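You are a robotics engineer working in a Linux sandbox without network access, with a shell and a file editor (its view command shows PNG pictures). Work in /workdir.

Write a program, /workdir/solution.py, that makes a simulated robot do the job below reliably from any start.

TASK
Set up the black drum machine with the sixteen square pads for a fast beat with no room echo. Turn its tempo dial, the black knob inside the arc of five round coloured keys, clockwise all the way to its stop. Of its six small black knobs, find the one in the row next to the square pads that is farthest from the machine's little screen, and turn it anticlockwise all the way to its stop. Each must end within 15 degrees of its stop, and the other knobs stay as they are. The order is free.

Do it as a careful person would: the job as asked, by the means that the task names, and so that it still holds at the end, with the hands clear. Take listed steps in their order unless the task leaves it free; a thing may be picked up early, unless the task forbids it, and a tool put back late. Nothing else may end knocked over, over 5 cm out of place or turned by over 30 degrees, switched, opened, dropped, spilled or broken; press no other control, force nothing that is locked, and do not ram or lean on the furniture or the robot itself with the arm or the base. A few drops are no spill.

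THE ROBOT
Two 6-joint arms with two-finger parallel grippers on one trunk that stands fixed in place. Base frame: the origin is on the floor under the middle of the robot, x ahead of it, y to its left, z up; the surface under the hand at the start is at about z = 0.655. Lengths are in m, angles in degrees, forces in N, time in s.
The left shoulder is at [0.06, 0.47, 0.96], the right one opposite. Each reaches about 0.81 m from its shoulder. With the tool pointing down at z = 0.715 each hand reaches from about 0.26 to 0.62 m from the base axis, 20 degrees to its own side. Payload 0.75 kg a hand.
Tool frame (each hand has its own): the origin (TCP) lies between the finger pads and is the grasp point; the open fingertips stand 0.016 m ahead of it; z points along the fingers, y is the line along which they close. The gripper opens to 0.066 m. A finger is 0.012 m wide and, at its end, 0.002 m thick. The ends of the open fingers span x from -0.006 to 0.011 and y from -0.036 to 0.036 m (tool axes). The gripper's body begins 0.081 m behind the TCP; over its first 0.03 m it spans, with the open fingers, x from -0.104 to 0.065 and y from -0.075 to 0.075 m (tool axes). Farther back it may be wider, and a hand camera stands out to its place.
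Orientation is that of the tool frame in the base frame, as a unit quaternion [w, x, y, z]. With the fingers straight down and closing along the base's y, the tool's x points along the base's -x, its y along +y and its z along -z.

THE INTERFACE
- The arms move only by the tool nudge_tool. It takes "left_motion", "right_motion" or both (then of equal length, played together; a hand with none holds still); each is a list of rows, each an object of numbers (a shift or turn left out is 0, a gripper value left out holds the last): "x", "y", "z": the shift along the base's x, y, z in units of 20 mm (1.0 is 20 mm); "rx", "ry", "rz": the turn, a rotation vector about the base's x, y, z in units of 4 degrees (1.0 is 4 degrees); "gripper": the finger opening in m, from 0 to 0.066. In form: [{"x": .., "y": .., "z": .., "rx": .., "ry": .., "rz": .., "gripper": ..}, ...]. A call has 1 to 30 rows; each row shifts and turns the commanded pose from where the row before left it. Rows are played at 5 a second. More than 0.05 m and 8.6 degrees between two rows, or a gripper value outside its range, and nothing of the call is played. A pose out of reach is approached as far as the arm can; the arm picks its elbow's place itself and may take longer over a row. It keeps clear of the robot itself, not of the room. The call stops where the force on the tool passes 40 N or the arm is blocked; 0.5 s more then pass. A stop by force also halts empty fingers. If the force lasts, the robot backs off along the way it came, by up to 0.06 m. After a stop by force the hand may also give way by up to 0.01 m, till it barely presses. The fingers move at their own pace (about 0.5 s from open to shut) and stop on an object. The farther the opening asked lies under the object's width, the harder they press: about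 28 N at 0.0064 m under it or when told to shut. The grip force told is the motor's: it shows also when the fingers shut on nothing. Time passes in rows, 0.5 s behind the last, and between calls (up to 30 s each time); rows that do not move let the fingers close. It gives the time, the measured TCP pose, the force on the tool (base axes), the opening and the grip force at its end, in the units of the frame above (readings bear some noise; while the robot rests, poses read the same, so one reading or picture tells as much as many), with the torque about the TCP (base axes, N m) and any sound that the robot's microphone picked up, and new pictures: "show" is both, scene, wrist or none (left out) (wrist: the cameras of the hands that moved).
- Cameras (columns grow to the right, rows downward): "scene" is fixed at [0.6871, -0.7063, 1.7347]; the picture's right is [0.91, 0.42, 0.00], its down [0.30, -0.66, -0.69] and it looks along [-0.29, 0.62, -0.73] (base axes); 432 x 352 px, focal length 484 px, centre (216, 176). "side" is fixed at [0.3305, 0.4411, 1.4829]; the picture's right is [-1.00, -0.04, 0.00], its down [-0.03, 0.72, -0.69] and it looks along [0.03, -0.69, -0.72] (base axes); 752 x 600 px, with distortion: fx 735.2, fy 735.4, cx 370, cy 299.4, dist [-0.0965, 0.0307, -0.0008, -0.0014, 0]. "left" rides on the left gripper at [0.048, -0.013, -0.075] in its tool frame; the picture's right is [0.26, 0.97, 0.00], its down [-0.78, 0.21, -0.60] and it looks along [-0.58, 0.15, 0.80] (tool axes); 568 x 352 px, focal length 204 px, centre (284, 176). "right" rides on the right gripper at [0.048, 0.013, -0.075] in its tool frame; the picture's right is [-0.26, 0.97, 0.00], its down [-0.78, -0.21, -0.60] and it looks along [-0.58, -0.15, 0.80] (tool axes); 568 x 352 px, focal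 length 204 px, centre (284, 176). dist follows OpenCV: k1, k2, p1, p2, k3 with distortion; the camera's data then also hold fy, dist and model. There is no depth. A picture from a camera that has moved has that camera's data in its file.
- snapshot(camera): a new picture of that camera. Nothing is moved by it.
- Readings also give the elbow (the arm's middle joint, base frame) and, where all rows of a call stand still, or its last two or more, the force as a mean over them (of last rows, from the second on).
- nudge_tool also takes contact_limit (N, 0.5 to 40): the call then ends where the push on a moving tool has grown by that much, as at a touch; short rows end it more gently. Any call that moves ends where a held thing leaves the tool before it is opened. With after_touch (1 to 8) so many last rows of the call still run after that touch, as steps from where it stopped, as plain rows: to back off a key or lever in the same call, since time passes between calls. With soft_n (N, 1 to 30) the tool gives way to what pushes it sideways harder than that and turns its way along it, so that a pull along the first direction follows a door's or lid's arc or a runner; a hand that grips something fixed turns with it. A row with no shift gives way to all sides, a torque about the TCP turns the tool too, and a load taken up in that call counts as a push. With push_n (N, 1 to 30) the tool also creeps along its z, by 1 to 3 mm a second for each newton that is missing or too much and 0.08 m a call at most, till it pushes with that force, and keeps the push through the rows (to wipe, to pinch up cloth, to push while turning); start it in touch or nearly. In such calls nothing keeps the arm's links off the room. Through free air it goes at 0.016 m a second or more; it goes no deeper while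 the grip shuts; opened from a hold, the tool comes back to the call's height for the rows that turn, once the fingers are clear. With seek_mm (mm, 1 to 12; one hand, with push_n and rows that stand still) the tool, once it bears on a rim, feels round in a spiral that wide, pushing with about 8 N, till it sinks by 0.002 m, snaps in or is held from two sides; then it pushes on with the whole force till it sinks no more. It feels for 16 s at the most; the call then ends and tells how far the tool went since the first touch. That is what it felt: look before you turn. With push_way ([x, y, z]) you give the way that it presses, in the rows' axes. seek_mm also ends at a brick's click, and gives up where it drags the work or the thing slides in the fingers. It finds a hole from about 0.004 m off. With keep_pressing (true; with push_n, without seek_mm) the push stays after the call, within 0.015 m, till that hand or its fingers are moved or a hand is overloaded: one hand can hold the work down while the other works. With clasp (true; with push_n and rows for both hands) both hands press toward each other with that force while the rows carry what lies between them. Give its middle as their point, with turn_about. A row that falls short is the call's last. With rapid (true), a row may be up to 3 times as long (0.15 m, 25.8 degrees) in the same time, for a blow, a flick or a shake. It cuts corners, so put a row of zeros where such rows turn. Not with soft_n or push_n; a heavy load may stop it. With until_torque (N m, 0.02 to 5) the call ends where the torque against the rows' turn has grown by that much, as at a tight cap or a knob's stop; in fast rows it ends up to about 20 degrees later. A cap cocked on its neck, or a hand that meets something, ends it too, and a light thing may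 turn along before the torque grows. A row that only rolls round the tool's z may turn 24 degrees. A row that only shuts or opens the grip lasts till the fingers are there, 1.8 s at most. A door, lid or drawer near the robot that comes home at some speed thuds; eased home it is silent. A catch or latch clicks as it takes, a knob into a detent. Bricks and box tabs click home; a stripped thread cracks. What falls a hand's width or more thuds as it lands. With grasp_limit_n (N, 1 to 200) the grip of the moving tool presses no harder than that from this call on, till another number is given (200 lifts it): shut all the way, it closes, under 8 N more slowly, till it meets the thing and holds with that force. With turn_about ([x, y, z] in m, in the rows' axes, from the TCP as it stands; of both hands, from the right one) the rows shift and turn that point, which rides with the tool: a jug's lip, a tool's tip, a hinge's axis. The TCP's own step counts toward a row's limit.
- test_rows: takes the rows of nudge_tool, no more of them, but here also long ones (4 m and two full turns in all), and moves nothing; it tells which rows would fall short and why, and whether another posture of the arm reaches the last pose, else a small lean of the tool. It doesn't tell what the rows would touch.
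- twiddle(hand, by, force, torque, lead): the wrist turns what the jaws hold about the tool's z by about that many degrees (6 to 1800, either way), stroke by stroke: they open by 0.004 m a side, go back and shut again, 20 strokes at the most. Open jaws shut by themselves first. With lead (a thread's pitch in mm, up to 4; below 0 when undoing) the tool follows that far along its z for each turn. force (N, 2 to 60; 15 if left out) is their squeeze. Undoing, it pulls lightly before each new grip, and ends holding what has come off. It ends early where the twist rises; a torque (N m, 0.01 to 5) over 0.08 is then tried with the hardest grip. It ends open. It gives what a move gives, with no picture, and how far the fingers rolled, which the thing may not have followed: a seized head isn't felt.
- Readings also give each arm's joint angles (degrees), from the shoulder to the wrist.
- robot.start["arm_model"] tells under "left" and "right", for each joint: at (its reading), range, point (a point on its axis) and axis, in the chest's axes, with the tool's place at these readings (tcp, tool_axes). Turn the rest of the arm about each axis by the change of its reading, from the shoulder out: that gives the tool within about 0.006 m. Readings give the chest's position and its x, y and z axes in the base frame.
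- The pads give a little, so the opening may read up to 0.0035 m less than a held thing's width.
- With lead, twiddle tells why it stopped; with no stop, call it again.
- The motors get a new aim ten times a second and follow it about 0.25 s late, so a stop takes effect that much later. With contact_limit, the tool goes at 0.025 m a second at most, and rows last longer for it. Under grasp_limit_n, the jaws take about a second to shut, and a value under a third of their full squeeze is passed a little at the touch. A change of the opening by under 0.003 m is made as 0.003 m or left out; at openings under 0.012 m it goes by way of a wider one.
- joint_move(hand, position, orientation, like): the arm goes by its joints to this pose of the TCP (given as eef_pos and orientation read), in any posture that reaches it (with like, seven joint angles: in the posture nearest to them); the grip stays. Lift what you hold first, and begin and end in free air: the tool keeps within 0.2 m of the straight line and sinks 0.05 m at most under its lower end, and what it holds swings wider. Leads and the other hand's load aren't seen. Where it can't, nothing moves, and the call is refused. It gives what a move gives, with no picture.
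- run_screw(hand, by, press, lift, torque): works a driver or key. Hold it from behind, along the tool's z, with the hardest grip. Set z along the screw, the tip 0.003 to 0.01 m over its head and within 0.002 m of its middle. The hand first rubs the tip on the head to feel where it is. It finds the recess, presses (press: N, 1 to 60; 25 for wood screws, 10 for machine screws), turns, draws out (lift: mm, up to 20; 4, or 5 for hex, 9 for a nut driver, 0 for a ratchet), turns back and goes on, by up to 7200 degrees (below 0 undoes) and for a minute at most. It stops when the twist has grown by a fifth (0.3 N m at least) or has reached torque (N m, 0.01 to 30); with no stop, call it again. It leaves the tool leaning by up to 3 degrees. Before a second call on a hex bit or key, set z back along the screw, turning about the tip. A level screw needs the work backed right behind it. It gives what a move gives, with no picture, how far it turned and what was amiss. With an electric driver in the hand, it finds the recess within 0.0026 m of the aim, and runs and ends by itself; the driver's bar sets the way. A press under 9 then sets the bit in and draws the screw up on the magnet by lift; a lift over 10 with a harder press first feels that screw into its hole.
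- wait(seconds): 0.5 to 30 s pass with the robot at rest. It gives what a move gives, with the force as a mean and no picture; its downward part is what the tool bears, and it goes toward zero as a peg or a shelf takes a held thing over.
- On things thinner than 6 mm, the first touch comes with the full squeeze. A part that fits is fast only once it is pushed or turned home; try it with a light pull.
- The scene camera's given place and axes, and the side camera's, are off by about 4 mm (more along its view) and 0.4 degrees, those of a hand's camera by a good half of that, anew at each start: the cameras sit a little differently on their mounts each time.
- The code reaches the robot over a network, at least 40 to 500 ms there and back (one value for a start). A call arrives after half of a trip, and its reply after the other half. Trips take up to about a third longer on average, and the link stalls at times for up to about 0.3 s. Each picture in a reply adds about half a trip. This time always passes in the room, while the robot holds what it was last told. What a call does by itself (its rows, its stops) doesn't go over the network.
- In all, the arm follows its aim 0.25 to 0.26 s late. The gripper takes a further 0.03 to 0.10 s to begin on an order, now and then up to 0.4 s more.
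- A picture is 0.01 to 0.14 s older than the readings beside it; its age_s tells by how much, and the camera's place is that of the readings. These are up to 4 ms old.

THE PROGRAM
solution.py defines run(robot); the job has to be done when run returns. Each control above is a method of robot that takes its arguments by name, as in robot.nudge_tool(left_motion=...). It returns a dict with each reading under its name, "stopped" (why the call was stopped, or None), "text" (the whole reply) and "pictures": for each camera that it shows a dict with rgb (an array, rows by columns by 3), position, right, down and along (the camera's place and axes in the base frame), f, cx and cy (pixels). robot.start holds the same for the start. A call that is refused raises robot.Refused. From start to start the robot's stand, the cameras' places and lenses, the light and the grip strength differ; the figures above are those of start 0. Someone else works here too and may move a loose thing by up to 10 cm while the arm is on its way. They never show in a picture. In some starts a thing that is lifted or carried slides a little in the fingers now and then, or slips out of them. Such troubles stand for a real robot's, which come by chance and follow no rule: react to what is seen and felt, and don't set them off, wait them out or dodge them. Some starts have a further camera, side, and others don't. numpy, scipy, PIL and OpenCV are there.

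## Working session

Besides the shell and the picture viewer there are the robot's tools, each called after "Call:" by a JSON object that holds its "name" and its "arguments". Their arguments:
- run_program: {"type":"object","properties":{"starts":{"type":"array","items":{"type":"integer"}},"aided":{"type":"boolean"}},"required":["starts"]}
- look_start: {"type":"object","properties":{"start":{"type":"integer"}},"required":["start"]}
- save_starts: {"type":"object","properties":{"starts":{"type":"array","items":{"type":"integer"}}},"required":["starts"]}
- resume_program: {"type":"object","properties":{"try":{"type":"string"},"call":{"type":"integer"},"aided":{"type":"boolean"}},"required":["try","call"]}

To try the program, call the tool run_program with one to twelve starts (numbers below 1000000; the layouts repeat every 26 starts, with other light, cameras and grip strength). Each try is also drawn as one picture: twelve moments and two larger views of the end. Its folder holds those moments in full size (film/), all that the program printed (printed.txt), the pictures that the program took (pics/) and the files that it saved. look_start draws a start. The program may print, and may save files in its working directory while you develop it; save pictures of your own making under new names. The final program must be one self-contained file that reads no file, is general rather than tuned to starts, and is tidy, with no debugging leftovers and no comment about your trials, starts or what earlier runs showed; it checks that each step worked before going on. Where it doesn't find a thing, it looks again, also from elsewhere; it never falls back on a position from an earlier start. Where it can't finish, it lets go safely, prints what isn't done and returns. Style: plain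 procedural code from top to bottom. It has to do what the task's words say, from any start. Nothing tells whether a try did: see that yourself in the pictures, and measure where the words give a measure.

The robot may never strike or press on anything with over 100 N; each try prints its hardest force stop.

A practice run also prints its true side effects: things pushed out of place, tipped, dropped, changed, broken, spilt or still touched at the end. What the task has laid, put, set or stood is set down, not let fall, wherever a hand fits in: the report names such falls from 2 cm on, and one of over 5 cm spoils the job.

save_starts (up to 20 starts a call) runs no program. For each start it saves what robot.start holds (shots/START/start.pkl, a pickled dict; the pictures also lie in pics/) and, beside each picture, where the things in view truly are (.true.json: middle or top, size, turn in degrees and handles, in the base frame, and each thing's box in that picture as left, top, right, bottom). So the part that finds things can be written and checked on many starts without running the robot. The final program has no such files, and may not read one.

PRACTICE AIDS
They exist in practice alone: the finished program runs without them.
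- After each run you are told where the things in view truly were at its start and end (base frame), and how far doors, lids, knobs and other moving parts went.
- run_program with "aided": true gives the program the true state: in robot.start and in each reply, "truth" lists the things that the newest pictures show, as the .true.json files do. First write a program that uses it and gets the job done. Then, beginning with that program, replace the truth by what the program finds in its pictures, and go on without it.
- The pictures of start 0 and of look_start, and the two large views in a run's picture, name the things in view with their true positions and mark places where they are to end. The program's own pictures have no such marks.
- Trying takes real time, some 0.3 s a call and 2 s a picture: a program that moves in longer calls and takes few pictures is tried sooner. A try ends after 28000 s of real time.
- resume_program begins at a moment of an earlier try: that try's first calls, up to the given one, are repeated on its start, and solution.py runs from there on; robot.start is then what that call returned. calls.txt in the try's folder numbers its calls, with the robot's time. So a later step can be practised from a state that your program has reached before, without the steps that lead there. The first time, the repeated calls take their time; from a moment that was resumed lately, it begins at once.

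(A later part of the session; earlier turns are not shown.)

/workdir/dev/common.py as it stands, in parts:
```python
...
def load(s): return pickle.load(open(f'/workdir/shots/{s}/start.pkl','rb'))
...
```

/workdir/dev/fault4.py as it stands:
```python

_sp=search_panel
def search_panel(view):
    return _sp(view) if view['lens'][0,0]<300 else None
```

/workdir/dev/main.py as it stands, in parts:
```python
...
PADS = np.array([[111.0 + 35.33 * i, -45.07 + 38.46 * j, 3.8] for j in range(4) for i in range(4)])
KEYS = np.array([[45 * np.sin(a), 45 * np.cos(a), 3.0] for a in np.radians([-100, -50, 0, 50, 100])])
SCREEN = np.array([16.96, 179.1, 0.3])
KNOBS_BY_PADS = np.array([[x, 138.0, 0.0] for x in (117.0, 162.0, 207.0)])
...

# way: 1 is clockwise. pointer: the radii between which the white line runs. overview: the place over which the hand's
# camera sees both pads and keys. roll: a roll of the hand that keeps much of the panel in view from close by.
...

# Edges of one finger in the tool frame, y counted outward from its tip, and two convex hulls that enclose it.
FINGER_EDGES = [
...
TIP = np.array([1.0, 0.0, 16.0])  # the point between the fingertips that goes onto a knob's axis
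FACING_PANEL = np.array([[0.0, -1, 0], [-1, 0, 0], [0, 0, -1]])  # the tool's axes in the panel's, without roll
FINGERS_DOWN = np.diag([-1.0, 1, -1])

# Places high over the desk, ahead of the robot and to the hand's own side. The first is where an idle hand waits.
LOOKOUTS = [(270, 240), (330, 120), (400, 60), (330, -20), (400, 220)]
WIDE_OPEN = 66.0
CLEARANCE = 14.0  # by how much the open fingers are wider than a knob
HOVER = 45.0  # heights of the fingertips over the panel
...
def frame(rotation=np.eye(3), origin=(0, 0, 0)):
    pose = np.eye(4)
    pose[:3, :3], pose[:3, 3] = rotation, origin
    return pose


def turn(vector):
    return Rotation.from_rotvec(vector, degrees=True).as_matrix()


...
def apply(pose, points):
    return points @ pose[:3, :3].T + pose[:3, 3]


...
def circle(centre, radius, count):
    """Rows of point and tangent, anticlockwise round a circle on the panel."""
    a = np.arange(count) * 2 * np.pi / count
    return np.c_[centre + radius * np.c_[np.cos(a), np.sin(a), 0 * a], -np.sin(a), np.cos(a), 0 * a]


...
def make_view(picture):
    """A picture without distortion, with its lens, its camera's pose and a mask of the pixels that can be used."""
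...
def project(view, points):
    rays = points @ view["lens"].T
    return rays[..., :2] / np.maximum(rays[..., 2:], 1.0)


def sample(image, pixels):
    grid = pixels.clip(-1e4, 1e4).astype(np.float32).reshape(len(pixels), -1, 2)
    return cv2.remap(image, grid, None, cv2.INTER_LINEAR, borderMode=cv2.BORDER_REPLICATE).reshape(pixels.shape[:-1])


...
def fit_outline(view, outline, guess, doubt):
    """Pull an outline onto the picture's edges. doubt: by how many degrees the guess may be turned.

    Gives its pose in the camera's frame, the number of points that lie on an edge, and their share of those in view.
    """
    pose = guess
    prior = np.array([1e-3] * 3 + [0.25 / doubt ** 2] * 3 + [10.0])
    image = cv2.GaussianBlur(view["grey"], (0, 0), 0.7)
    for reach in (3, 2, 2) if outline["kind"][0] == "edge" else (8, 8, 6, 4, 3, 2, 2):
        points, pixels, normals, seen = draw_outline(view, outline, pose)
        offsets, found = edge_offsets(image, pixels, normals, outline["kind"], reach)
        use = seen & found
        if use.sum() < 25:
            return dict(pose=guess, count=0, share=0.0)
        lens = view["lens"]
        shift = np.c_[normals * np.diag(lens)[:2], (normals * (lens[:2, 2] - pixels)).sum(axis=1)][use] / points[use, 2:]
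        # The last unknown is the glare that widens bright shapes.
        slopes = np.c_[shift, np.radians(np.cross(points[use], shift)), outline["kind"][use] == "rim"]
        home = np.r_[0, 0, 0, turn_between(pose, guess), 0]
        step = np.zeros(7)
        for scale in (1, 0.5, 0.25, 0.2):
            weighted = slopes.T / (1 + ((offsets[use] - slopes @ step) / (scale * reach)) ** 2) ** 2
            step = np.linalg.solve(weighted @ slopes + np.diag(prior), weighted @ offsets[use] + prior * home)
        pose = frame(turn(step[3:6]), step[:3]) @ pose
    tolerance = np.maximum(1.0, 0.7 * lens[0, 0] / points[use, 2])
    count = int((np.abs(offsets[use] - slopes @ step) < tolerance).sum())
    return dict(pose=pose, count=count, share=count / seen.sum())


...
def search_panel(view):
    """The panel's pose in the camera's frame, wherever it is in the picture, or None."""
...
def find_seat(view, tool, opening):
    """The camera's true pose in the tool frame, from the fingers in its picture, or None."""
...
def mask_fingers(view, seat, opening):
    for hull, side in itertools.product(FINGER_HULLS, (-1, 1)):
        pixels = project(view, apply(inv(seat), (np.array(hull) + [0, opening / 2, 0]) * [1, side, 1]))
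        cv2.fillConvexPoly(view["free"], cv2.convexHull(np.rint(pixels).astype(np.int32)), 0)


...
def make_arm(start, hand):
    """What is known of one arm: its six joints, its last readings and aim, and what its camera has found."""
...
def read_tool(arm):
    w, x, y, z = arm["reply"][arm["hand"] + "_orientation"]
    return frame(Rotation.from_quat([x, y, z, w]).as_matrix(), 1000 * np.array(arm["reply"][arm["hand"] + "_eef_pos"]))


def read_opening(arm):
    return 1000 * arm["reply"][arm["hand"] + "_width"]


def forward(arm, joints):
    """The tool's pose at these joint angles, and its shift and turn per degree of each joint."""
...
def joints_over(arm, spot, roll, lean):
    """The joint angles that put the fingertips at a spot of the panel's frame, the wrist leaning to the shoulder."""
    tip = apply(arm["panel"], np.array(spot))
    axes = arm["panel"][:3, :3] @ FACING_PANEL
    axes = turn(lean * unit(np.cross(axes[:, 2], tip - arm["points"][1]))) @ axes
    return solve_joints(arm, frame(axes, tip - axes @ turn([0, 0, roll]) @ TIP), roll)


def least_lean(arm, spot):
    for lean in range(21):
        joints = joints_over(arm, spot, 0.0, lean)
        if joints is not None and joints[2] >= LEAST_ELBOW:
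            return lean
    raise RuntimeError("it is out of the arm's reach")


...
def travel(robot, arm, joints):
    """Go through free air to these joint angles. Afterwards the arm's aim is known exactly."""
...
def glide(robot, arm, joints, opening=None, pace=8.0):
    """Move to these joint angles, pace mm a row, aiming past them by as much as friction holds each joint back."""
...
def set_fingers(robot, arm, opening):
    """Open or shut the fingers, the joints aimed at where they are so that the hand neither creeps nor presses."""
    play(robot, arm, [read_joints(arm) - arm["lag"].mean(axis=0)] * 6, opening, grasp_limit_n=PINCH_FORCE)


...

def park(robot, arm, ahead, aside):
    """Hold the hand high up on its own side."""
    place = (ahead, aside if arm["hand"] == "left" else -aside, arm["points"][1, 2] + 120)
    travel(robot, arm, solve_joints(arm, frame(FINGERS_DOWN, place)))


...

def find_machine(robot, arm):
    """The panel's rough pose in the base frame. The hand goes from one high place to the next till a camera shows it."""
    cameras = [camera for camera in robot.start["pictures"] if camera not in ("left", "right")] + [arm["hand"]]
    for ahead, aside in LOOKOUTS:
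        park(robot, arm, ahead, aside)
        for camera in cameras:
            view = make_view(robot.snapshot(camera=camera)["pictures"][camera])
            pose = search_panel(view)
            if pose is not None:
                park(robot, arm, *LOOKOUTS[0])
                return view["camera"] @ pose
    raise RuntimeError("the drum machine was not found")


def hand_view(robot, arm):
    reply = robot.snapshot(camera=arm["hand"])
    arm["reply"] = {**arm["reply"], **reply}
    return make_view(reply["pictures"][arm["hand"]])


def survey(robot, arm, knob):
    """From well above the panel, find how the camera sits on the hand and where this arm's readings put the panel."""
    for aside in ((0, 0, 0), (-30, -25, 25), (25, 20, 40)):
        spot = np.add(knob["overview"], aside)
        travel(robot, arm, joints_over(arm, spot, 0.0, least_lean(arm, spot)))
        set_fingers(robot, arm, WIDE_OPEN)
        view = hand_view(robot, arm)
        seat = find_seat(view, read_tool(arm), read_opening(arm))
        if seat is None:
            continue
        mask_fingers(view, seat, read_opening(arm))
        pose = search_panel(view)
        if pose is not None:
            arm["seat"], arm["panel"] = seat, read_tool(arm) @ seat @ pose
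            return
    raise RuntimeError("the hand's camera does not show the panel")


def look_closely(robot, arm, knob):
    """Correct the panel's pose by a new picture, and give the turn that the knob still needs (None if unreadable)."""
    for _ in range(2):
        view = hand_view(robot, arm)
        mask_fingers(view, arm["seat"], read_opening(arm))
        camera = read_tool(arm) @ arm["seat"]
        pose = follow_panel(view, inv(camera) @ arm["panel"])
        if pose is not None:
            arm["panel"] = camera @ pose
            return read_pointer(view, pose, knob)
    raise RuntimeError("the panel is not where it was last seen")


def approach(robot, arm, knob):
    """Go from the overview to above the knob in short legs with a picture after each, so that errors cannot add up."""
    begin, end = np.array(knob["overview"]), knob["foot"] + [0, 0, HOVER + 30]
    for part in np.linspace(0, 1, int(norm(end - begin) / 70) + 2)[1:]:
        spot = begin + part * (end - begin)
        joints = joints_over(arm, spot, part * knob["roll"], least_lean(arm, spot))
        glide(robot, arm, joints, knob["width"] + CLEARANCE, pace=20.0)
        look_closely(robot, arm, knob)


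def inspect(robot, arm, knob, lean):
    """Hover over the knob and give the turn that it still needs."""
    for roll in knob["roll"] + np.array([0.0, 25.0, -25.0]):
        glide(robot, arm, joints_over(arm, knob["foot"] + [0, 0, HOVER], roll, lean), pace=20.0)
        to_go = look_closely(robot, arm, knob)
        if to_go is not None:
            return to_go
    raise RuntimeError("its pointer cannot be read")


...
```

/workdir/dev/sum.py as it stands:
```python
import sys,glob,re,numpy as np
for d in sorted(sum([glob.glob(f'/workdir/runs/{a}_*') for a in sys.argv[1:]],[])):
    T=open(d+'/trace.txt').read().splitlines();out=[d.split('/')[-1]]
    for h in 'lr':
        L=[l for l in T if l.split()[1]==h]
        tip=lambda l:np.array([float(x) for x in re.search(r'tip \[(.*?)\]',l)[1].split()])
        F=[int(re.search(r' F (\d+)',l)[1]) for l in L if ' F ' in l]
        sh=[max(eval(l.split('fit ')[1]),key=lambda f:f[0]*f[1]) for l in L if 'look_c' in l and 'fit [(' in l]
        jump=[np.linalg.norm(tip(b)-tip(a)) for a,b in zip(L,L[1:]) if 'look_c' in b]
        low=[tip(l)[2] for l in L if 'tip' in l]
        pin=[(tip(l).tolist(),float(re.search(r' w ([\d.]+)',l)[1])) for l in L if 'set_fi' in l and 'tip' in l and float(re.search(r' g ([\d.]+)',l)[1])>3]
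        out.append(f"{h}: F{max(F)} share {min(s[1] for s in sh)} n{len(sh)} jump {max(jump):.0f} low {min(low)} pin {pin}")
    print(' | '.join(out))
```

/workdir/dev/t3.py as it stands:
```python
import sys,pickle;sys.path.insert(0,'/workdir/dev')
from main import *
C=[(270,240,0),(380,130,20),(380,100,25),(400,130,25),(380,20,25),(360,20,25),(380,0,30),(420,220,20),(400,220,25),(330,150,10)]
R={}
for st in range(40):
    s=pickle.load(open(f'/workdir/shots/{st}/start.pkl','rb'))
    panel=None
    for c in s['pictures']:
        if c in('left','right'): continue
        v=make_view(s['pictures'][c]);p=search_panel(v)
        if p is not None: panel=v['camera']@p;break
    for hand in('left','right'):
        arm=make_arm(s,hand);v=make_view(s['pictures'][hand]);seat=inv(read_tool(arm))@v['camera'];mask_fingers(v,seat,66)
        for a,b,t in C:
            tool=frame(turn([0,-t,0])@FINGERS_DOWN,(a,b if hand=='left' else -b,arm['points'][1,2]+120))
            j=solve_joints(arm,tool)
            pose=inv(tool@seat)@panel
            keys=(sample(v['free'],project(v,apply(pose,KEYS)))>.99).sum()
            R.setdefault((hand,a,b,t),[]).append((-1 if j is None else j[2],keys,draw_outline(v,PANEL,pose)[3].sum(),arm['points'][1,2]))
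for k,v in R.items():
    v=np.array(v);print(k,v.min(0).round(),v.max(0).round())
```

```bash
cd /workdir && sed -i 's/^C=.*/C=[(a,b,t) for a,t in((300,20),(330,15),(360,10),(400,10)) for b in (200,120,50,20)]/' dev/t3.py && python dev/t3.py
```

```text
('left', 300, 200, 20) [ 97.   4. 418. 960.] [ 97.   5. 477. 960.]
('left', 300, 120, 20) [ 81.   5. 460. 960.] [ 81.   5. 527. 960.]
('left', 300, 50, 20) [ 62.   5. 499. 960.] [ 62.   5. 550. 960.]
('left', 300, 20, 20) [ 50.   5. 527. 960.] [ 50.   5. 559. 960.]
('left', 330, 200, 15) [ 90.   3. 409. 960.] [ 90.   5. 466. 960.]
('left', 330, 120, 15) [ 74.   5. 455. 960.] [ 74.   5. 517. 960.]
('left', 330, 50, 15) [ 52.   5. 497. 960.] [ 52.   5. 546. 960.]
('left', 330, 20, 15) [ 37.   5. 524. 960.] [ 38.   5. 552. 960.]
('left', 360, 200, 10) [ 82.   3. 395. 960.] [ 82.   5. 455. 960.]
('left', 360, 120, 10) [ 64.   5. 455. 960.] [ 65.   5. 511. 960.]
('left', 360, 50, 10) [ 38.   5. 493. 960.] [ 38.   5. 542. 960.]
('left', 360, 20, 10) [ -1.   5. 519. 960.] [ -1.   5. 545. 960.]
('left', 400, 200, 10) [ 74.   4. 313. 960.] [ 74.   5. 458. 960.]
('left', 400, 120, 10) [ 55.   5. 402. 960.] [ 55.   5. 509. 960.]
('left', 400, 50, 10) [ -1.   5. 471. 960.] [ -1.   5. 534. 960.]
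('left', 400, 20, 10) [ -1.   5. 490. 960.] [ -1.   5. 541. 960.]
('right', 300, 200, 20) [ 97.   4. 344. 960.] [ 97.   5. 436. 960.]
('right', 300, 120, 20) [ 81.   5. 396. 960.] [ 81.   5. 461. 960.]
('right', 300, 50, 20) [ 62.   3. 443. 960.] [ 62.   5. 511. 960.]
('right', 300, 20, 20) [ 50.   3. 452. 960.] [ 50.   5. 527. 960.]
('right', 330, 200, 15) [ 90.   4. 336. 960.] [ 90.   5. 424. 960.]
('right', 330, 120, 15) [ 74.   4. 388. 960.] [ 74.   5. 452. 960.]
('right', 330, 50, 15) [ 52.   3. 439. 960.] [ 52.   5. 508. 960.]
('right', 330, 20, 15) [ 37.   3. 442. 960.] [ 38.   5. 527. 960.]
('right', 360, 200, 10) [ 82.   3. 328. 960.] [ 82.   5. 413. 960.]
('right', 360, 120, 10) [ 64.   4. 386. 960.] [ 65.   5. 446. 960.]
('right', 360, 50, 10) [ 38.   3. 438. 960.] [ 38.   5. 506. 960.]
('right', 360, 20, 10) [ -1.   3. 440. 960.] [ -1.   5. 526. 960.]
('right', 400, 200, 10) [ 74.   0. 286. 960.] [ 74.   5. 395. 960.]
('right', 400, 120, 10) [ 55.   2. 357. 960.] [ 55.   5. 433. 960.]
('right', 400, 50, 10) [ -1.   3. 402. 960.] [ -1.   5. 485. 960.]
('right', 400, 20, 10) [ -1.   4. 442. 960.] [ -1.   5. 501. 960.]
```

```bash
cd /workdir && python - <<'E'
s=open('dev/main.py').read()
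s=s.replace("""# Places high over the desk, ahead of the robot and to the hand's own side. The first is where an idle hand waits.
LOOKOUTS = [(270, 240), (330, 120), (400, 60), (330, -20), (400, 220)]
WIDE_OPEN = 66.0
""","""WIDE_OPEN = 66.0
""")
s=s.replace("""FINGERS_DOWN = np.diag([-1.0, 1, -1])
""","""FINGERS_DOWN = np.diag([-1.0, 1, -1])
# Poses high over the desk: how far ahead, how far to the hand's own side, and its tilt. An idle hand waits at the first.
LOOKOUTS = [(270, 240, 0), (300, 120, 20), (300, 40, 20), (380, 140, 10), (300, 200, 20)]
""")
s=s.replace("def park(robot, arm, ahead, aside):","def park(robot, arm, ahead, aside, tilt):")
s=s.replace("frame(FINGERS_DOWN, place)","frame(turn([0, -tilt, 0]) @ FINGERS_DOWN, place)")
old=s[s.index("def find_machine"):s.index("def hand_view")]
s=s.replace(old,'''def find_machine(robot, arm):
    """The panel's rough pose in the base frame. The hand goes from lookout to lookout till a camera shows it."""
    cameras = [camera for camera in robot.start["pictures"] if camera not in ("left", "right")] + [arm["hand"]]
    for lookout in LOOKOUTS:
        park(robot, arm, *lookout)
        for camera in cameras:
            view = make_view(robot.snapshot(camera=camera)["pictures"][camera])
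            if camera == arm["hand"]:
                mask_fingers(view, inv(read_tool(arm)) @ view["camera"], read_opening(arm))
            pose = search_panel(view)
            if pose is not None:
                park(robot, arm, *LOOKOUTS[0])
                return view["camera"] @ pose
    raise RuntimeError("the drum machine was not found")


''')
s=s.replace("""        lens = view["lens"]
        shift = np.c_[normals * np.diag(lens)[:2], (normals * (lens[:2, 2] - pixels)).sum(axis=1)][use] / points[use, 2:]
""","""        shift = np.c_[normals * np.diag(lens)[:2], (normals * (lens[:2, 2] - pixels)).sum(axis=1)]
        shift = shift[use] / points[use, 2:]
""")
s=s.replace("    pose = guess\n    prior","    pose, lens = guess, view[\"lens\"]\n    prior")
open('dev/main.py','w').write(s)
E
awk 'length>120{print FILENAME": "FNR": "length}' dev/main.py; cat dev/main.py dev/hook.py dev/fault4.py > solution.py
```

```text
dev/main.py: 48: 121
```

Call:
{"name": "run_program", "arguments": {"starts": [9,40]}}

```text
start 9: the program ran to its end; ended at 125 s after 82 calls; force stops 0; side effects: none; picture: runs/012_start9/film.png
truly, at the start (base frame, m): tempo dial middle [0.42, 0.07, 0.826], turned to 81.0 degrees (shut 0.0, open 270.0); groovebox room knob middle [0.555, -0.133, 0.873], turned to 210.0 degrees (shut 0.0, open 270.0); voice key one middle [0.413, 0.115, 0.819], slid to -0.0 (shut 0.0, open 0.002); voice key two middle [0.448, 0.106, 0.831], slid to -0.0 (shut 0.0, open 0.002); voice key three middle [0.464, 0.072, 0.837], slid to -0.0 (shut 0.0, open 0.002); voice key five middle [0.415, 0.026, 0.819], slid to -0.0 (shut 0.0, open 0.002); voice key four middle [0.45, 0.037, 0.831], slid to -0.0 (shut 0.0, open 0.002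); groovebox halt key middle [0.525, 0.083, 0.858], slid to -0.0 (shut 0.0, open 0.002); groovebox run key middle [0.524, 0.119, 0.858], slid to -0.0 (shut 0.0, open 0.002); drum pad five middle [0.418, -0.041, 0.82], slid to -0.0 (shut 0.0, open 0.002); drum pad one middle [0.382, -0.041, 0.807], slid to -0.0 (shut 0.0, open 0.002); groovebox take key middle [0.526, 0.047, 0.858], slid to -0.0 (shut 0.0, open 0.002); drum pad nine middle [0.454, -0.04, 0.833], slid to -0.0 (shut 0.0, open 0.002); groovebox wipe key middle [0.527, 0.011, 0.858], slid to -0.0 (shut 0.0, open 0.002); drum pad thirteen middle [0.491, -0.039, 0.845], slid to -0.0 (shut 0.0, open 0.002); groovebox middle [0.506, -0.003, 0.836], turned -89.0 degrees
truly, at the end (base frame, m): tempo dial middle [0.42, 0.07, 0.826], turned to 270.0 degrees (shut 0.0, open 270.0); groovebox room knob middle [0.554, -0.134, 0.873], turned to 0.0 degrees (shut 0.0, open 270.0); drum pad four middle [0.383, -0.147, 0.807], slid to -0.0 (shut 0.0, open 0.002); drum pad eight middle [0.42, -0.146, 0.82], slid to -0.0 (shut 0.0, open 0.002); voice key one middle [0.413, 0.115, 0.819], slid to -0.0 (shut 0.0, open 0.002); drum pad three middle [0.383, -0.112, 0.807], slid to -0.0 (shut 0.0, open 0.002); drum pad twelve middle [0.456, -0.145, 0.833], slid to -0.0 (shut 0.0, open 0.002); drum pad seven middle [0.419, -0.111, 0.82], slid to -0.0 (shut 0.0, open 0.002); voice key two middle [0.448, 0.106, 0.831], slid to -0.0 (shut 0.0, open 0.002); drum pad eleven middle [0.455, -0.11, 0.833], slid to -0.0 (shut 0.0, open 0.002); drum pad sixteen middle [0.492, -0.145, 0.845], slid to -0.0 (shut 0.0, open 0.002); drum pad two middle [0.382, -0.077, 0.807], slid to -0.0 (shut 0.0, open 0.002); drum pad six middle [0.418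, -0.076, 0.82], slid to -0.0 (shut 0.0, open 0.002); drum pad fifteen middle [0.491, -0.109, 0.845], slid to -0.0 (shut 0.0, open 0.002); drum pad ten middle [0.454, -0.075, 0.833], slid to -0.0 (shut 0.0, open 0.002); voice key three middle [0.464, 0.071, 0.836], slid to -0.0 (shut 0.0, open 0.002)
truly, parts that move: tempo dial turns from 0 (shut) to 270 (open) degrees: 81 at the start, 81 to 270 on the way, 270 at the end; groovebox room knob turns from 0 (shut) to 270 (open) degrees: 210 at the start, -0 to 211.8 on the way, 0 at the end; voice key one slides from 0 (shut) to 2 (open) mm: -0 at the start, -0 to -0 on the way, -0 at the end; voice key two slides from 0 (shut) to 2 (open) mm: -0 at the start, -0 to -0 on the way, -0 at the end; voice key three slides from 0 (shut) to 2 (open) mm: -0 at the start, -0 to -0 on the way, -0 at the end; voice key five slides from 0 (shut) to 2 (open) mm: -0 at the start, -0 to -0 on the way, -0 at the end; voice key four slides from 0 (shut) to 2 (open) mm: -0 at the start, -0 to -0 on the way, -0 at the end; groovebox halt key slides from 0 (shut) to 2 (open) mm: -0 at the start, -0 to -0 on the way, -0 at the end
The tempo dial is at its stop: its pointer reads 0.1 degrees from it.
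The room knob is at its stop: its pointer reads 0.5 degrees from it.

start 40: the program ran to its end; ended at 106 s after 84 calls; force stops 0; side effects: none; picture: runs/012_start40/film.png
truly, at the start (base frame, m): tempo dial middle [0.47, 0.12, 0.826], turned to 81.0 degrees (shut 0.0, open 270.0); groovebox room knob middle [0.605, -0.083, 0.873], turned to 210.0 degrees (shut 0.0, open 270.0); drum pad three middle [0.433, -0.062, 0.807], slid to -0.0 (shut 0.0, open 0.002); drum pad four middle [0.434, -0.097, 0.807], slid to -0.0 (shut 0.0, open 0.002); drum pad two middle [0.433, -0.027, 0.807], slid to -0.0 (shut 0.0, open 0.002); drum pad seven middle [0.47, -0.061, 0.82], slid to -0.0 (shut 0.0, open 0.002); drum pad eight middle [0.471, -0.096, 0.82], slid to -0.0 (shut 0.0, open 0.002); drum pad one middle [0.432, 0.008, 0.807], slid to -0.0 (shut 0.0, open 0.002); drum pad six middle [0.469, -0.026, 0.82], slid to -0.0 (shut 0.0, open 0.002); drum pad five middle [0.468, 0.009, 0.82], slid to -0.0 (shut 0.0, open 0.002); drum pad eleven middle [0.506, -0.06, 0.833], slid to -0.0 (shut 0.0, open 0.002); drum pad twelve middle [0.507, -0.095, 0.833], slid to -0.0 (shut 0.0, open 0.002); drum pad ten middle [0.505, -0.025, 0.833], slid to -0.0 (shut 0.0, open 0.002); drum pad nine middle [0.504, 0.01, 0.833], slid to -0.0 (shut 0.0, open 0.002); voice key one middle [0.463, 0.165, 0.819], slid to -0.0 (shut 0.0, open 0.002); drum pad fifteen middle [0.542, -0.059, 0.845], slid to -0.0 (shut 0.0, open 0.002)
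truly, at the end (base frame, m): tempo dial middle [0.47, 0.12, 0.826], turned to 270.0 degrees (shut 0.0, open 270.0); groovebox room knob middle [0.603, -0.085, 0.873], turned to 0.0 degrees (shut 0.0, open 270.0); voice key one middle [0.463, 0.164, 0.819], slid to -0.0 (shut 0.0, open 0.002); drum pad four middle [0.432, -0.097, 0.807], slid to -0.0 (shut 0.0, open 0.002); voice key two middle [0.498, 0.155, 0.831], slid to -0.0 (shut 0.0, open 0.002); drum pad eight middle [0.468, -0.096, 0.82], slid to -0.0 (shut 0.0, open 0.002); drum pad three middle [0.432, -0.062, 0.807], slid to -0.0 (shut 0.0, open 0.002); voice key five middle [0.464, 0.076, 0.819], slid to -0.0 (shut 0.0, open 0.002); voice key three middle [0.514, 0.121, 0.836], slid to -0.0 (shut 0.0, open 0.002); drum pad twelve middle [0.505, -0.096, 0.833], slid to -0.0 (shut 0.0, open 0.002); drum pad seven middle [0.468, -0.061, 0.82], slid to -0.0 (shut 0.0, open 0.002); voice key four middle [0.499, 0.086, 0.831], slid to -0.0 (shut 0.0, open 0.002); drum pad two middle [0.431, -0.027, 0.807], slid to -0.0 (shut 0.0, open 0.002); drum pad eleven middle [0.504, -0.061, 0.833], slid to -0.0 (shut 0.0, open 0.002); drum pad sixteen middle [0.541, -0.095, 0.845], slid to -0.0 (shut 0.0, open 0.002); groovebox run key middle [0.574, 0.168, 0.858], slid to -0.0 (shut 0.0, open 0.002)
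truly, parts that move: tempo dial turns from 0 (shut) to 270 (open) degrees: 81 at the start, 81 to 270 on the way, 270 at the end; groovebox room knob turns from 0 (shut) to 270 (open) degrees: 210 at the start, -0 to 217.7 on the way, 0 at the end; drum pad three slides from 0 (shut) to 2 (open) mm: -0 at the start, -0 to -0 on the way, -0 at the end; drum pad four slides from 0 (shut) to 2 (open) mm: -0 at the start, -0 to -0 on the way, -0 at the end; drum pad two slides from 0 (shut) to 2 (open) mm: -0 at the start, -0 to -0 on the way, -0 at the end; drum pad seven slides from 0 (shut) to 2 (open) mm: -0 at the start, -0 to -0 on the way, -0 at the end; drum pad eight slides from 0 (shut) to 2 (open) mm: -0 at the start, -0 to -0 on the way, -0 at the end; drum pad one slides from 0 (shut) to 2 (open) mm: -0 at the start, -0 to -0 on the way, -0 at the end
The tempo dial is at its stop: its pointer reads 0.2 degrees from it.
The room knob is at its stop: its pointer reads 0.2 degrees from it.
```

```bash
cd /workdir && python dev/sum.py 012; grep -hE 'search|survey' runs/012_*/trace.txt | cut -c1-70
```

```text
012_start40 | l: F16 share 0.96 n7 jump 3 low 6.1 pin [([-0.1, 0.2, 6.1], 29.1)] | r: F38 share 0.99 n14 jump 3 low 2.2 pin [([2.0, 0.7, 3.8], 20.3)]
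012_start9 | l: F20 share 0.95 n11 jump 2 low 4.1 pin [([-0.1, -0.2, 5.3], 29.0)] | r: F27 share 1.0 n10 jump 3 low 4.8 pin [([0.4, 1.4, 5.0], 19.4)]
0 x search 568 None
0 x search 568 [461. 130. 808.]
0 x search 568 [468. 126. 814.]
11.7 l survey tip [ 21.3 -10.5 116.8] lean 1.8 w 66.0 g 0.1 F 9 tz -0.
0 x search 568 None
0 x search 568 [461. 130. 808.]
0 x search 568 None
0 x search 568 None
0 x search 568 [482. 125. 822.]
58.4 r survey tip [ -70.9 -129.3 127. ] lean 4.0 w 66.0 g 0.1 F 6 tz -
0 x search 568 None
0 x search 568 [418.  61. 816.]
0 x search 568 [422.  66. 815.]
15.0 l survey tip [ 31.6 -3.9 121.8] lean 1.2 w 65.9 g 0.1 F 12 tz 0.0
0 x search 568 None
0 x search 568 [418.  62. 816.]
0 x search 568 None
0 x search 568 None
0 x search 568 [429.  89. 827.]
79.2 r survey tip [ -48.9 -123.7 148.2] lean 7.7 w 65.9 g 0.0 F 10 tz 
```

```bash
cd /workdir && grep ' r ' runs/012_start40/trace.txt | tail -27 | cut -c1-130; cat > dev/t4.py <<'E'
import sys,pickle;sys.path.insert(0,'/workdir/dev')
from main import *
rng=np.random.default_rng(0)
rim=np.array([circle(k,13,8)[:,:3] for k in KEYS])
for hand,xs in(('left',(0,15,30,45,60)),('right',(20,40,60,80,100,120))):
    V=[]
    for st in range(0,40,4):
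        s=pickle.load(open(f'/workdir/shots/{st}/start.pkl','rb'))
        arm=make_arm(s,hand);v=make_view(s['pictures'][hand]);seat=inv(read_tool(arm))@v['camera'];mask_fingers(v,seat,66)
        V+=[(v,frame(turn(rng.normal(0,3,3)),rng.normal(0,12,3))@seat) for _ in range(15)]
    out=[]
    for x,y,z in itertools.product(xs,(-60,-40,-20,0,20),(130,160)):
        ok=[];n=[]
        for v,seat in V:
            tool=frame(FACING_PANEL,np.array([x,y,z])-FACING_PANEL@TIP);pose=inv(tool@seat)
            k=(sample(v['free'],project(v,apply(pose,rim)))>.99).all(1)
            ok.append(k[:4].all() or k[1:].all());n.append((sample(v['free'],project(v,apply(pose,PADS)))>.99).sum())
        out.append((round(np.mean(ok),2),round(np.mean(n),1),x,y,z))
    out.sort(reverse=True);print(hand,[tuple(map(float,o)) for o in out[:14]],'now',[o for o in out if o[2:] in((30,0,130),(120,0,130))])
E
python dev/t4.py
```

```text
66.2 r look_c tip [ 1.4 -1.5 76. ] lean 7.0 togo 209.8 fit [(223, 1.0), (223, 1.0)]
67.9 r glide tip [-0.2 -2.2 45.5] lean 7.7 w 33.3 g 0.0 F 8 tz 0.09 j3 40 j6 134 e [0.2 0.2 0.1 0.1 0.6 0.1]
67.9 r look_c tip [-0.8 -1.7 45.8] lean 7.7 togo 209.7 fit [(170, 1.0), (170, 1.0)]
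70.2 r glide tip [-1.2 2.5 24.9] lean 8.3 w 33.3 g 0.1 F 16 tz -0.02 j3 39 j6 134 e [ 0.1 0.6 0.1 0.3 0.4 -0.1]
70.2 r look_c tip [-1.1 2.5 25.5] lean 8.4 togo 208.5 fit [(129, 1.0), (129, 1.0)]
72.2 r glide tip [-1. 2.8 12.4] lean 8.7 w 33.3 g 0.2 F 9 tz 0.05 j3 39 j6 134 e [ 0.1 0.2 0.6 0.1 -0. 0.1]
72.2 r look_c tip [-1.1 3.1 12.7] lean 8.7 togo 208.0 fit [(101, 1.0), (101, 1.0)]
73.6 r glide tip [ 1.2 -1.7 6.7] lean 7.5 w 33.3 g 0.1 F 8 tz -0.01 j3 39 j6 134 e [ 0. 0.4 0.2 -0. -0.2 -0.1]
73.6 r look_c tip [ 1.2 -2.2 6.7] lean 7.4 togo 208.8 fit [(97, 1.0), (97, 1.0)]
75.2 r glide tip [-0.3 -0.4 3.9] lean 7.8 w 33.3 g 0.0 F 5 tz -0.04 j3 38 j6 134 e [ 0. 0.9 -0.2 0.1 0.6 0. ]
75.2 r look_c tip [-0.8 0.2 3.3] lean 7.9 togo 208.5 fit [(93, 1.0), (93, 1.0)]
76.8 r glide tip [ 0.1 -0.1 2.2] lean 7.9 w 33.0 g 0.1 F 38 tz 0.03 j3 38 j6 134 e [-0. 3.2 -0.6 0. 0.6 0.1]
76.8 r look_c tip [ 0.2 -0.5 2.9] lean 7.8 togo 209.0 fit [(92, 1.0), (92, 1.0)]
78.3 r glide tip [ 0.6 -0.6 3. ] lean 7.8 w 33.3 g 0.0 F 24 tz 0.08 j3 38 j6 134 e [-0.1 3.2 -0.5 0.1 0.6 0.3]
78.3 r look_c tip [ 0.4 -1. 2.6] lean 7.7 togo 209.0 fit [(92, 1.0), (92, 1.0)]
79.8 r glide tip [ 0.2 -1.2 2.7] lean 7.8 w 33.3 g 0.1 F 38 tz 0.04 j3 39 j6 134 e [-0.1 3.2 -0.3 0.3 0.5 -0.4]
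79.8 r look_c tip [ 0.5 -0.8 2.3] lean 7.8 togo 209.5 fit [(90, 0.99), (90, 0.99)]
81.2 r glide tip [ 0.6 -1.2 3.7] lean 7.8 w 33.3 g 0.0 F 29 tz 0.00 j3 40 j6 134 e [-0.1 3. 0.5 0.2 -0.5 0.1]
81.2 r look_c tip [ 0.5 -1.2 3.9] lean 7.9 togo 209.6 fit [(95, 1.0), (95, 1.0)]
83.4 r set_fi tip [2. 0.7 3.8] lean 8.3 w 20.3 g 9.6 F 8 tz -0.07 j3 40 j6 134 e [-0.1 1.7 0.2 -0.1 -0.2 0. ]
83.4 r look_c tip [2.1 0.8 3.9] lean 8.1 togo 215.9 fit [(97, 1.0), (97, 1.0)]
92.0 r roll_h tip [ 0.4 -2.2 8.3] lean 7.9 w 19.8 g 11.0 F 8 tz 0.20 j3 40 j6 -93 e [0.3 1.3 0.3 0.2 0.3 0.7]
93.8 r set_fi tip [ 2. -3. 5.] lean 7.7 w 32.8 g 0.0 F 21 tz -0.02 j3 40 j6 -94 e [-0. 1.8 0.7 -0. -0.4 -0.2]
96.0 r glide tip [ 6.6 -10.2 47.8] lean 7.3 w 32.8 g 0.1 F 32 tz 0.00 j3 47 j6 -93 e [-0.1 2.9 0.1 0.1 -0.1 -0.3]
103.6 r glide tip [ 0.8 -1.4 42.3] lean 7.5 w 32.8 g 0.0 F 7 tz -0.08 j3 41 j6 134 e [ 0.1 0.9 0.3 0.2 -0.1 -0.7]
103.6 r look_c tip [-0.1 0.5 41.7] lean 7.8 togo -0.2 fit [(165, 1.0), (165, 1.0)]
106.0 r travel tip [ 160.8 -241.2 291.3] lean 20.4 w 32.8 g 0.0 F 16 tz 0.04 j3 96 j6 48 e [-0.1 1.9 -0.4 -0.1 -0.1 0.4]
left [(1.0, 9.8, 30.0, 20.0, 160.0), (1.0, 9.6, 15.0, 20.0, 160.0), (0.99, 10.6, 30.0, 0.0, 160.0), (0.99, 10.6, 15.0, -20.0, 160.0), (0.99, 10.3, 45.0, 20.0, 160.0), (0.99, 10.3, 15.0, 0.0, 160.0), (0.99, 10.0, 15.0, -40.0, 160.0), (0.99, 9.3, 0.0, 20.0, 160.0), (0.99, 8.9, 15.0, 20.0, 130.0), (0.99, 8.5, 15.0, -60.0, 160.0), (0.98, 10.4, 0.0, 0.0, 160.0), (0.98, 9.3, 15.0, 0.0, 130.0), (0.98, 9.0, 30.0, 20.0, 130.0), (0.98, 8.6, 0.0, 20.0, 130.0)] now [(np.float64(0.91), np.float64(9.4), 30, 0, 130)]
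right [(0.98, 15.2, 20.0, 20.0, 160.0), (0.94, 14.4, 20.0, 20.0, 130.0), (0.93, 15.2, 40.0, 20.0, 160.0), (0.91, 13.9, 20.0, 0.0, 160.0), (0.87, 15.2, 60.0, 20.0, 160.0), (0.86, 14.5, 40.0, 20.0, 130.0), (0.8, 14.2, 40.0, 0.0, 160.0), (0.77, 15.1, 80.0, 20.0, 160.0), (0.74, 12.4, 20.0, -20.0, 160.0), (0.73, 15.0, 100.0, 20.0, 160.0), (0.73, 12.8, 20.0, 0.0, 130.0), (0.7, 15.4, 120.0, 0.0, 160.0), (0.68, 14.4, 60.0, 20.0, 130.0), (0.61, 15.1, 100.0, 0.0, 160.0)] now [(np.float64(0.5), np.float64(15.0), 120, 0, 130)]
```

```bash
cd /workdir && cat > dev/t4.py <<'E'
import sys,pickle;sys.path.insert(0,'/workdir/dev')
from main import *
from multiprocessing import Pool
rng=np.random.default_rng(0)
rim=np.array([circle(k,13,8)[:,:3] for k in KEYS])
A={}
for hand in('left','right'):
    A[hand]=[]
    for st in (0,1,2,3,4,5):
        s=pickle.load(open(f'/workdir/shots/{st}/start.pkl','rb'))
        arm=make_arm(s,hand);v=make_view(s['pictures']['scene']);arm['panel']=v['camera']@search_panel(v)
        v=make_view(s['pictures'][hand]);seat=inv(read_tool(arm))@v['camera'];mask_fingers(v,seat,66)
        A[hand].append((arm,v,[frame(turn(rng.normal(0,3,3)),rng.normal(0,15,3))@seat for _ in range(25)]))
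def ev(a):
    hand,x,y,z,roll=a;ok=[];n=[];ln=[]
    for arm,v,seats in A[hand]:
        try: lean=least_lean(arm,(x,y,z))
        except RuntimeError: return (0,0,x,y,z,roll,99)
        ln.append(lean);tool=forward(arm,joints_over(arm,(x,y,z),roll,lean))[0]
        for seat in seats:
            pose=inv(tool@seat)@arm['panel']
            k=(sample(v['free'],project(v,apply(pose,rim)))>.99).all(1)
            ok.append(k[:4].all() or k[1:].all());n.append((sample(v['free'],project(v,apply(pose,PADS)))>.99).sum())
    return (round(float(np.mean(ok)),2),round(float(np.mean(n)),1),x,y,z,roll,max(ln))
if __name__=='__main__':
  cv2.setNumThreads(0)
  with Pool() as P:
    for hand,xs,rolls in(('left',(20,),(0,)),('right',(100,130),(-60,-40,-20,0,30))):
        out=sorted(P.map(ev,[(hand,*c) for c in itertools.product(xs,(-30,0,20,50),(130,160),rolls)]),reverse=True);print(hand,out[:16])
E
OMP_NUM_THREADS=1 timeout 560 python dev/t4.py
```

```text
left [(0.99, 10.4, 20, 0, 160, 0, 0), (0.99, 9.6, 20, 20, 160, 0, 0), (0.97, 10.5, 20, -30, 160, 0, 0), (0.97, 8.8, 20, 20, 130, 0, 0), (0.94, 9.3, 20, 0, 130, 0, 0), (0.87, 9.3, 20, -30, 130, 0, 0), (0.75, 7.0, 20, 50, 160, 0, 0), (0.73, 6.7, 20, 50, 130, 0, 0)]
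right [(0.98, 13.4, 100, -30, 160, -60, 1), (0.98, 13.1, 100, -30, 130, -60, 0), (0.95, 14.8, 130, -30, 160, -60, 0), (0.94, 14.3, 130, -30, 130, -60, 0), (0.89, 11.0, 100, 0, 160, -60, 6), (0.85, 10.8, 100, 0, 130, -60, 5), (0.7, 13.5, 130, 0, 160, -60, 0), (0.67, 15.5, 130, 0, 160, 0, 0), (0.62, 15.0, 100, 0, 160, 0, 6), (0.6, 14.7, 100, 20, 160, 0, 9), (0.59, 14.9, 100, -30, 160, -40, 1), (0.58, 14.4, 100, -30, 130, -40, 0), (0.57, 13.4, 130, 0, 130, -60, 0), (0.54, 8.6, 100, 20, 160, -60, 9), (0.5, 15.1, 130, 0, 130, 0, 0), (0.5, 14.1, 100, 20, 130, 0, 8)]
```

```bash
cd /workdir && for d in runs/00[5-9]* runs/010*; do echo -n "$(grep -c 'set_fi w' $d/trace.txt) "; done; python - <<'E'
import cv2,numpy as np,glob
f=[sorted(glob.glob(f'/workdir/runs/012_start{s}/pics/*{c}.png'))[1] for s,c in((9,'scene'),(40,'scene'),(9,'side'))]
cv2.imwrite('/workdir/dev/m.png',np.hstack([cv2.resize(cv2.imread(x),(560,450)) for x in f]))
E
```

```text
2 2 2 2 2 2 2 2 2 2 2 2 2 2 4 2 2 2 2 
```

View /workdir/dev/m.png

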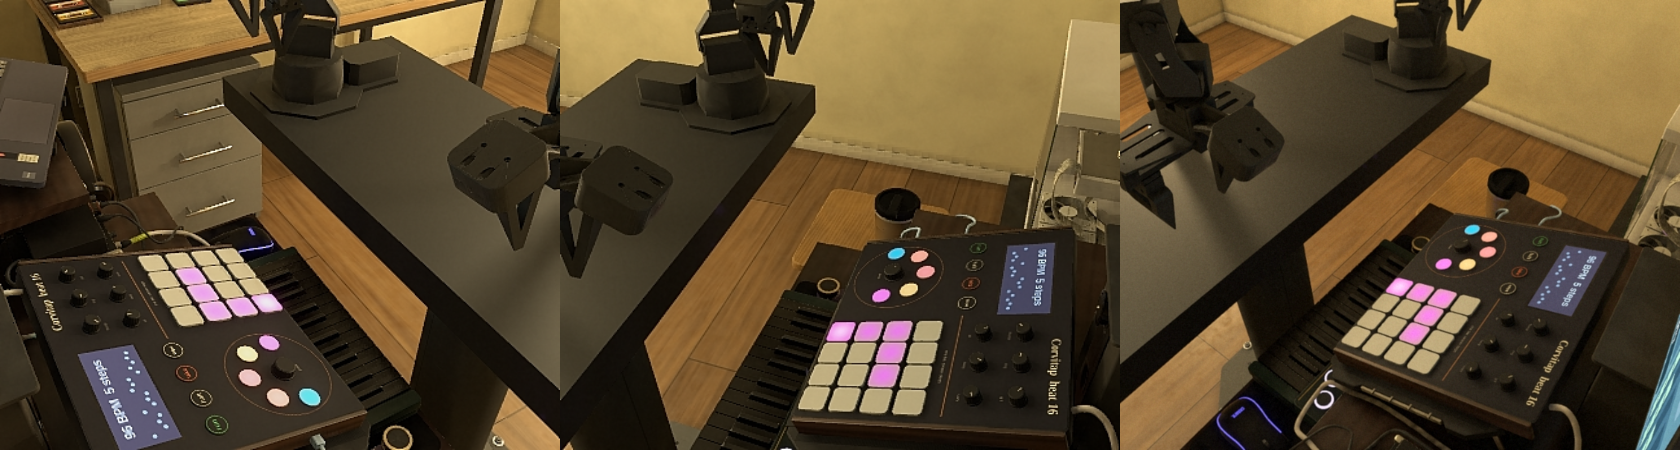

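```bash
cd /workdir && python - <<'E'
s=open('dev/main.py').read()
old=s[s.index("# way: 1 is clockwise"):s.index("# Edges of one finger")]
s=s.replace(old,'''# way: 1 is clockwise. pointer: the radii between which the white line runs. overview: the place and roll from which the
# hand's camera sees both pads and keys. roll: a roll of the hand that keeps much of the panel in view from close by.
JOBS = [
    dict(name="tempo dial", foot=np.zeros(3), height=12.1, width=29.0, pointer=(4.0, 10.0), way=1,
         overview=(20.0, 0.0, 150.0, 0.0), roll=-10.0),
    dict(name="room knob", foot=max(KNOBS_BY_PADS, key=lambda k: norm(k - SCREEN)), height=14.2, width=19.0,
         pointer=(3.0, 7.0), way=-1, overview=(110.0, -30.0, 150.0, -60.0), roll=90.0),
]

''')
old=s[s.index("# Poses high over the desk"):s.index("WIDE_OPEN =")]
s=s.replace(old,'''# Poses high over the desk: how far ahead, how far to the hand's own side, and its tilt. Idle hands wait at the first.
LOOKOUTS = [(270, 290, 0), (300, 120, 20), (300, 40, 20), (380, 140, 10), (300, 200, 20)]

''')
old=s[s.index("def survey"):s.index("def look_closely")]
s=s.replace(old,'''def survey(robot, arm, knob):
    """From well above the panel, find how the camera sits on the hand and where this arm's readings put the panel.

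    Gives the place and roll from which that worked.
    """
    for outlook in knob["overview"] + np.array([(0, 0, 0, 0), (15, 25, 10, 60), (-20, -25, 25, -10)]):
        travel(robot, arm, joints_over(arm, outlook[:3], outlook[3], least_lean(arm, outlook[:3])))
        set_fingers(robot, arm, WIDE_OPEN)
        view = hand_view(robot, arm)
        seat = find_seat(view, read_tool(arm), read_opening(arm))
        if seat is None:
            continue
        mask_fingers(view, seat, read_opening(arm))
        pose = search_panel(view)
        if pose is not None:
            arm["seat"], arm["panel"] = seat, read_tool(arm) @ seat @ pose
            return outlook
    raise RuntimeError("the hand's camera does not show the panel")


''')
old=s[s.index("def approach"):s.index("def inspect")]
s=s.replace(old,'''def approach(robot, arm, knob, outlook):
    """Go from the outlook to above the knob in short legs with a picture after each, so that errors cannot add up."""
    above = np.r_[knob["foot"] + [0, 0, HOVER + 30], knob["roll"]]
    for leg in np.linspace(outlook, above, int(norm((above - outlook)[:3]) / 80) + 2)[1:]:
        joints = joints_over(arm, leg[:3], leg[3], least_lean(arm, leg[:3]))
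        glide(robot, arm, joints, knob["width"] + CLEARANCE, pace=20.0)
        look_closely(robot, arm, knob)


''')
s=s.replace("""    survey(robot, arm, knob)
    approach(robot, arm, knob)
""","""    outlook = survey(robot, arm, knob)
    approach(robot, arm, knob, outlook)
""")
open('dev/main.py','w').write(s)
E
awk 'length>120{print FILENAME": "FNR": "length}' dev/main.py; cat dev/main.py dev/hook.py > solution.py
```

```text
(no output)
```

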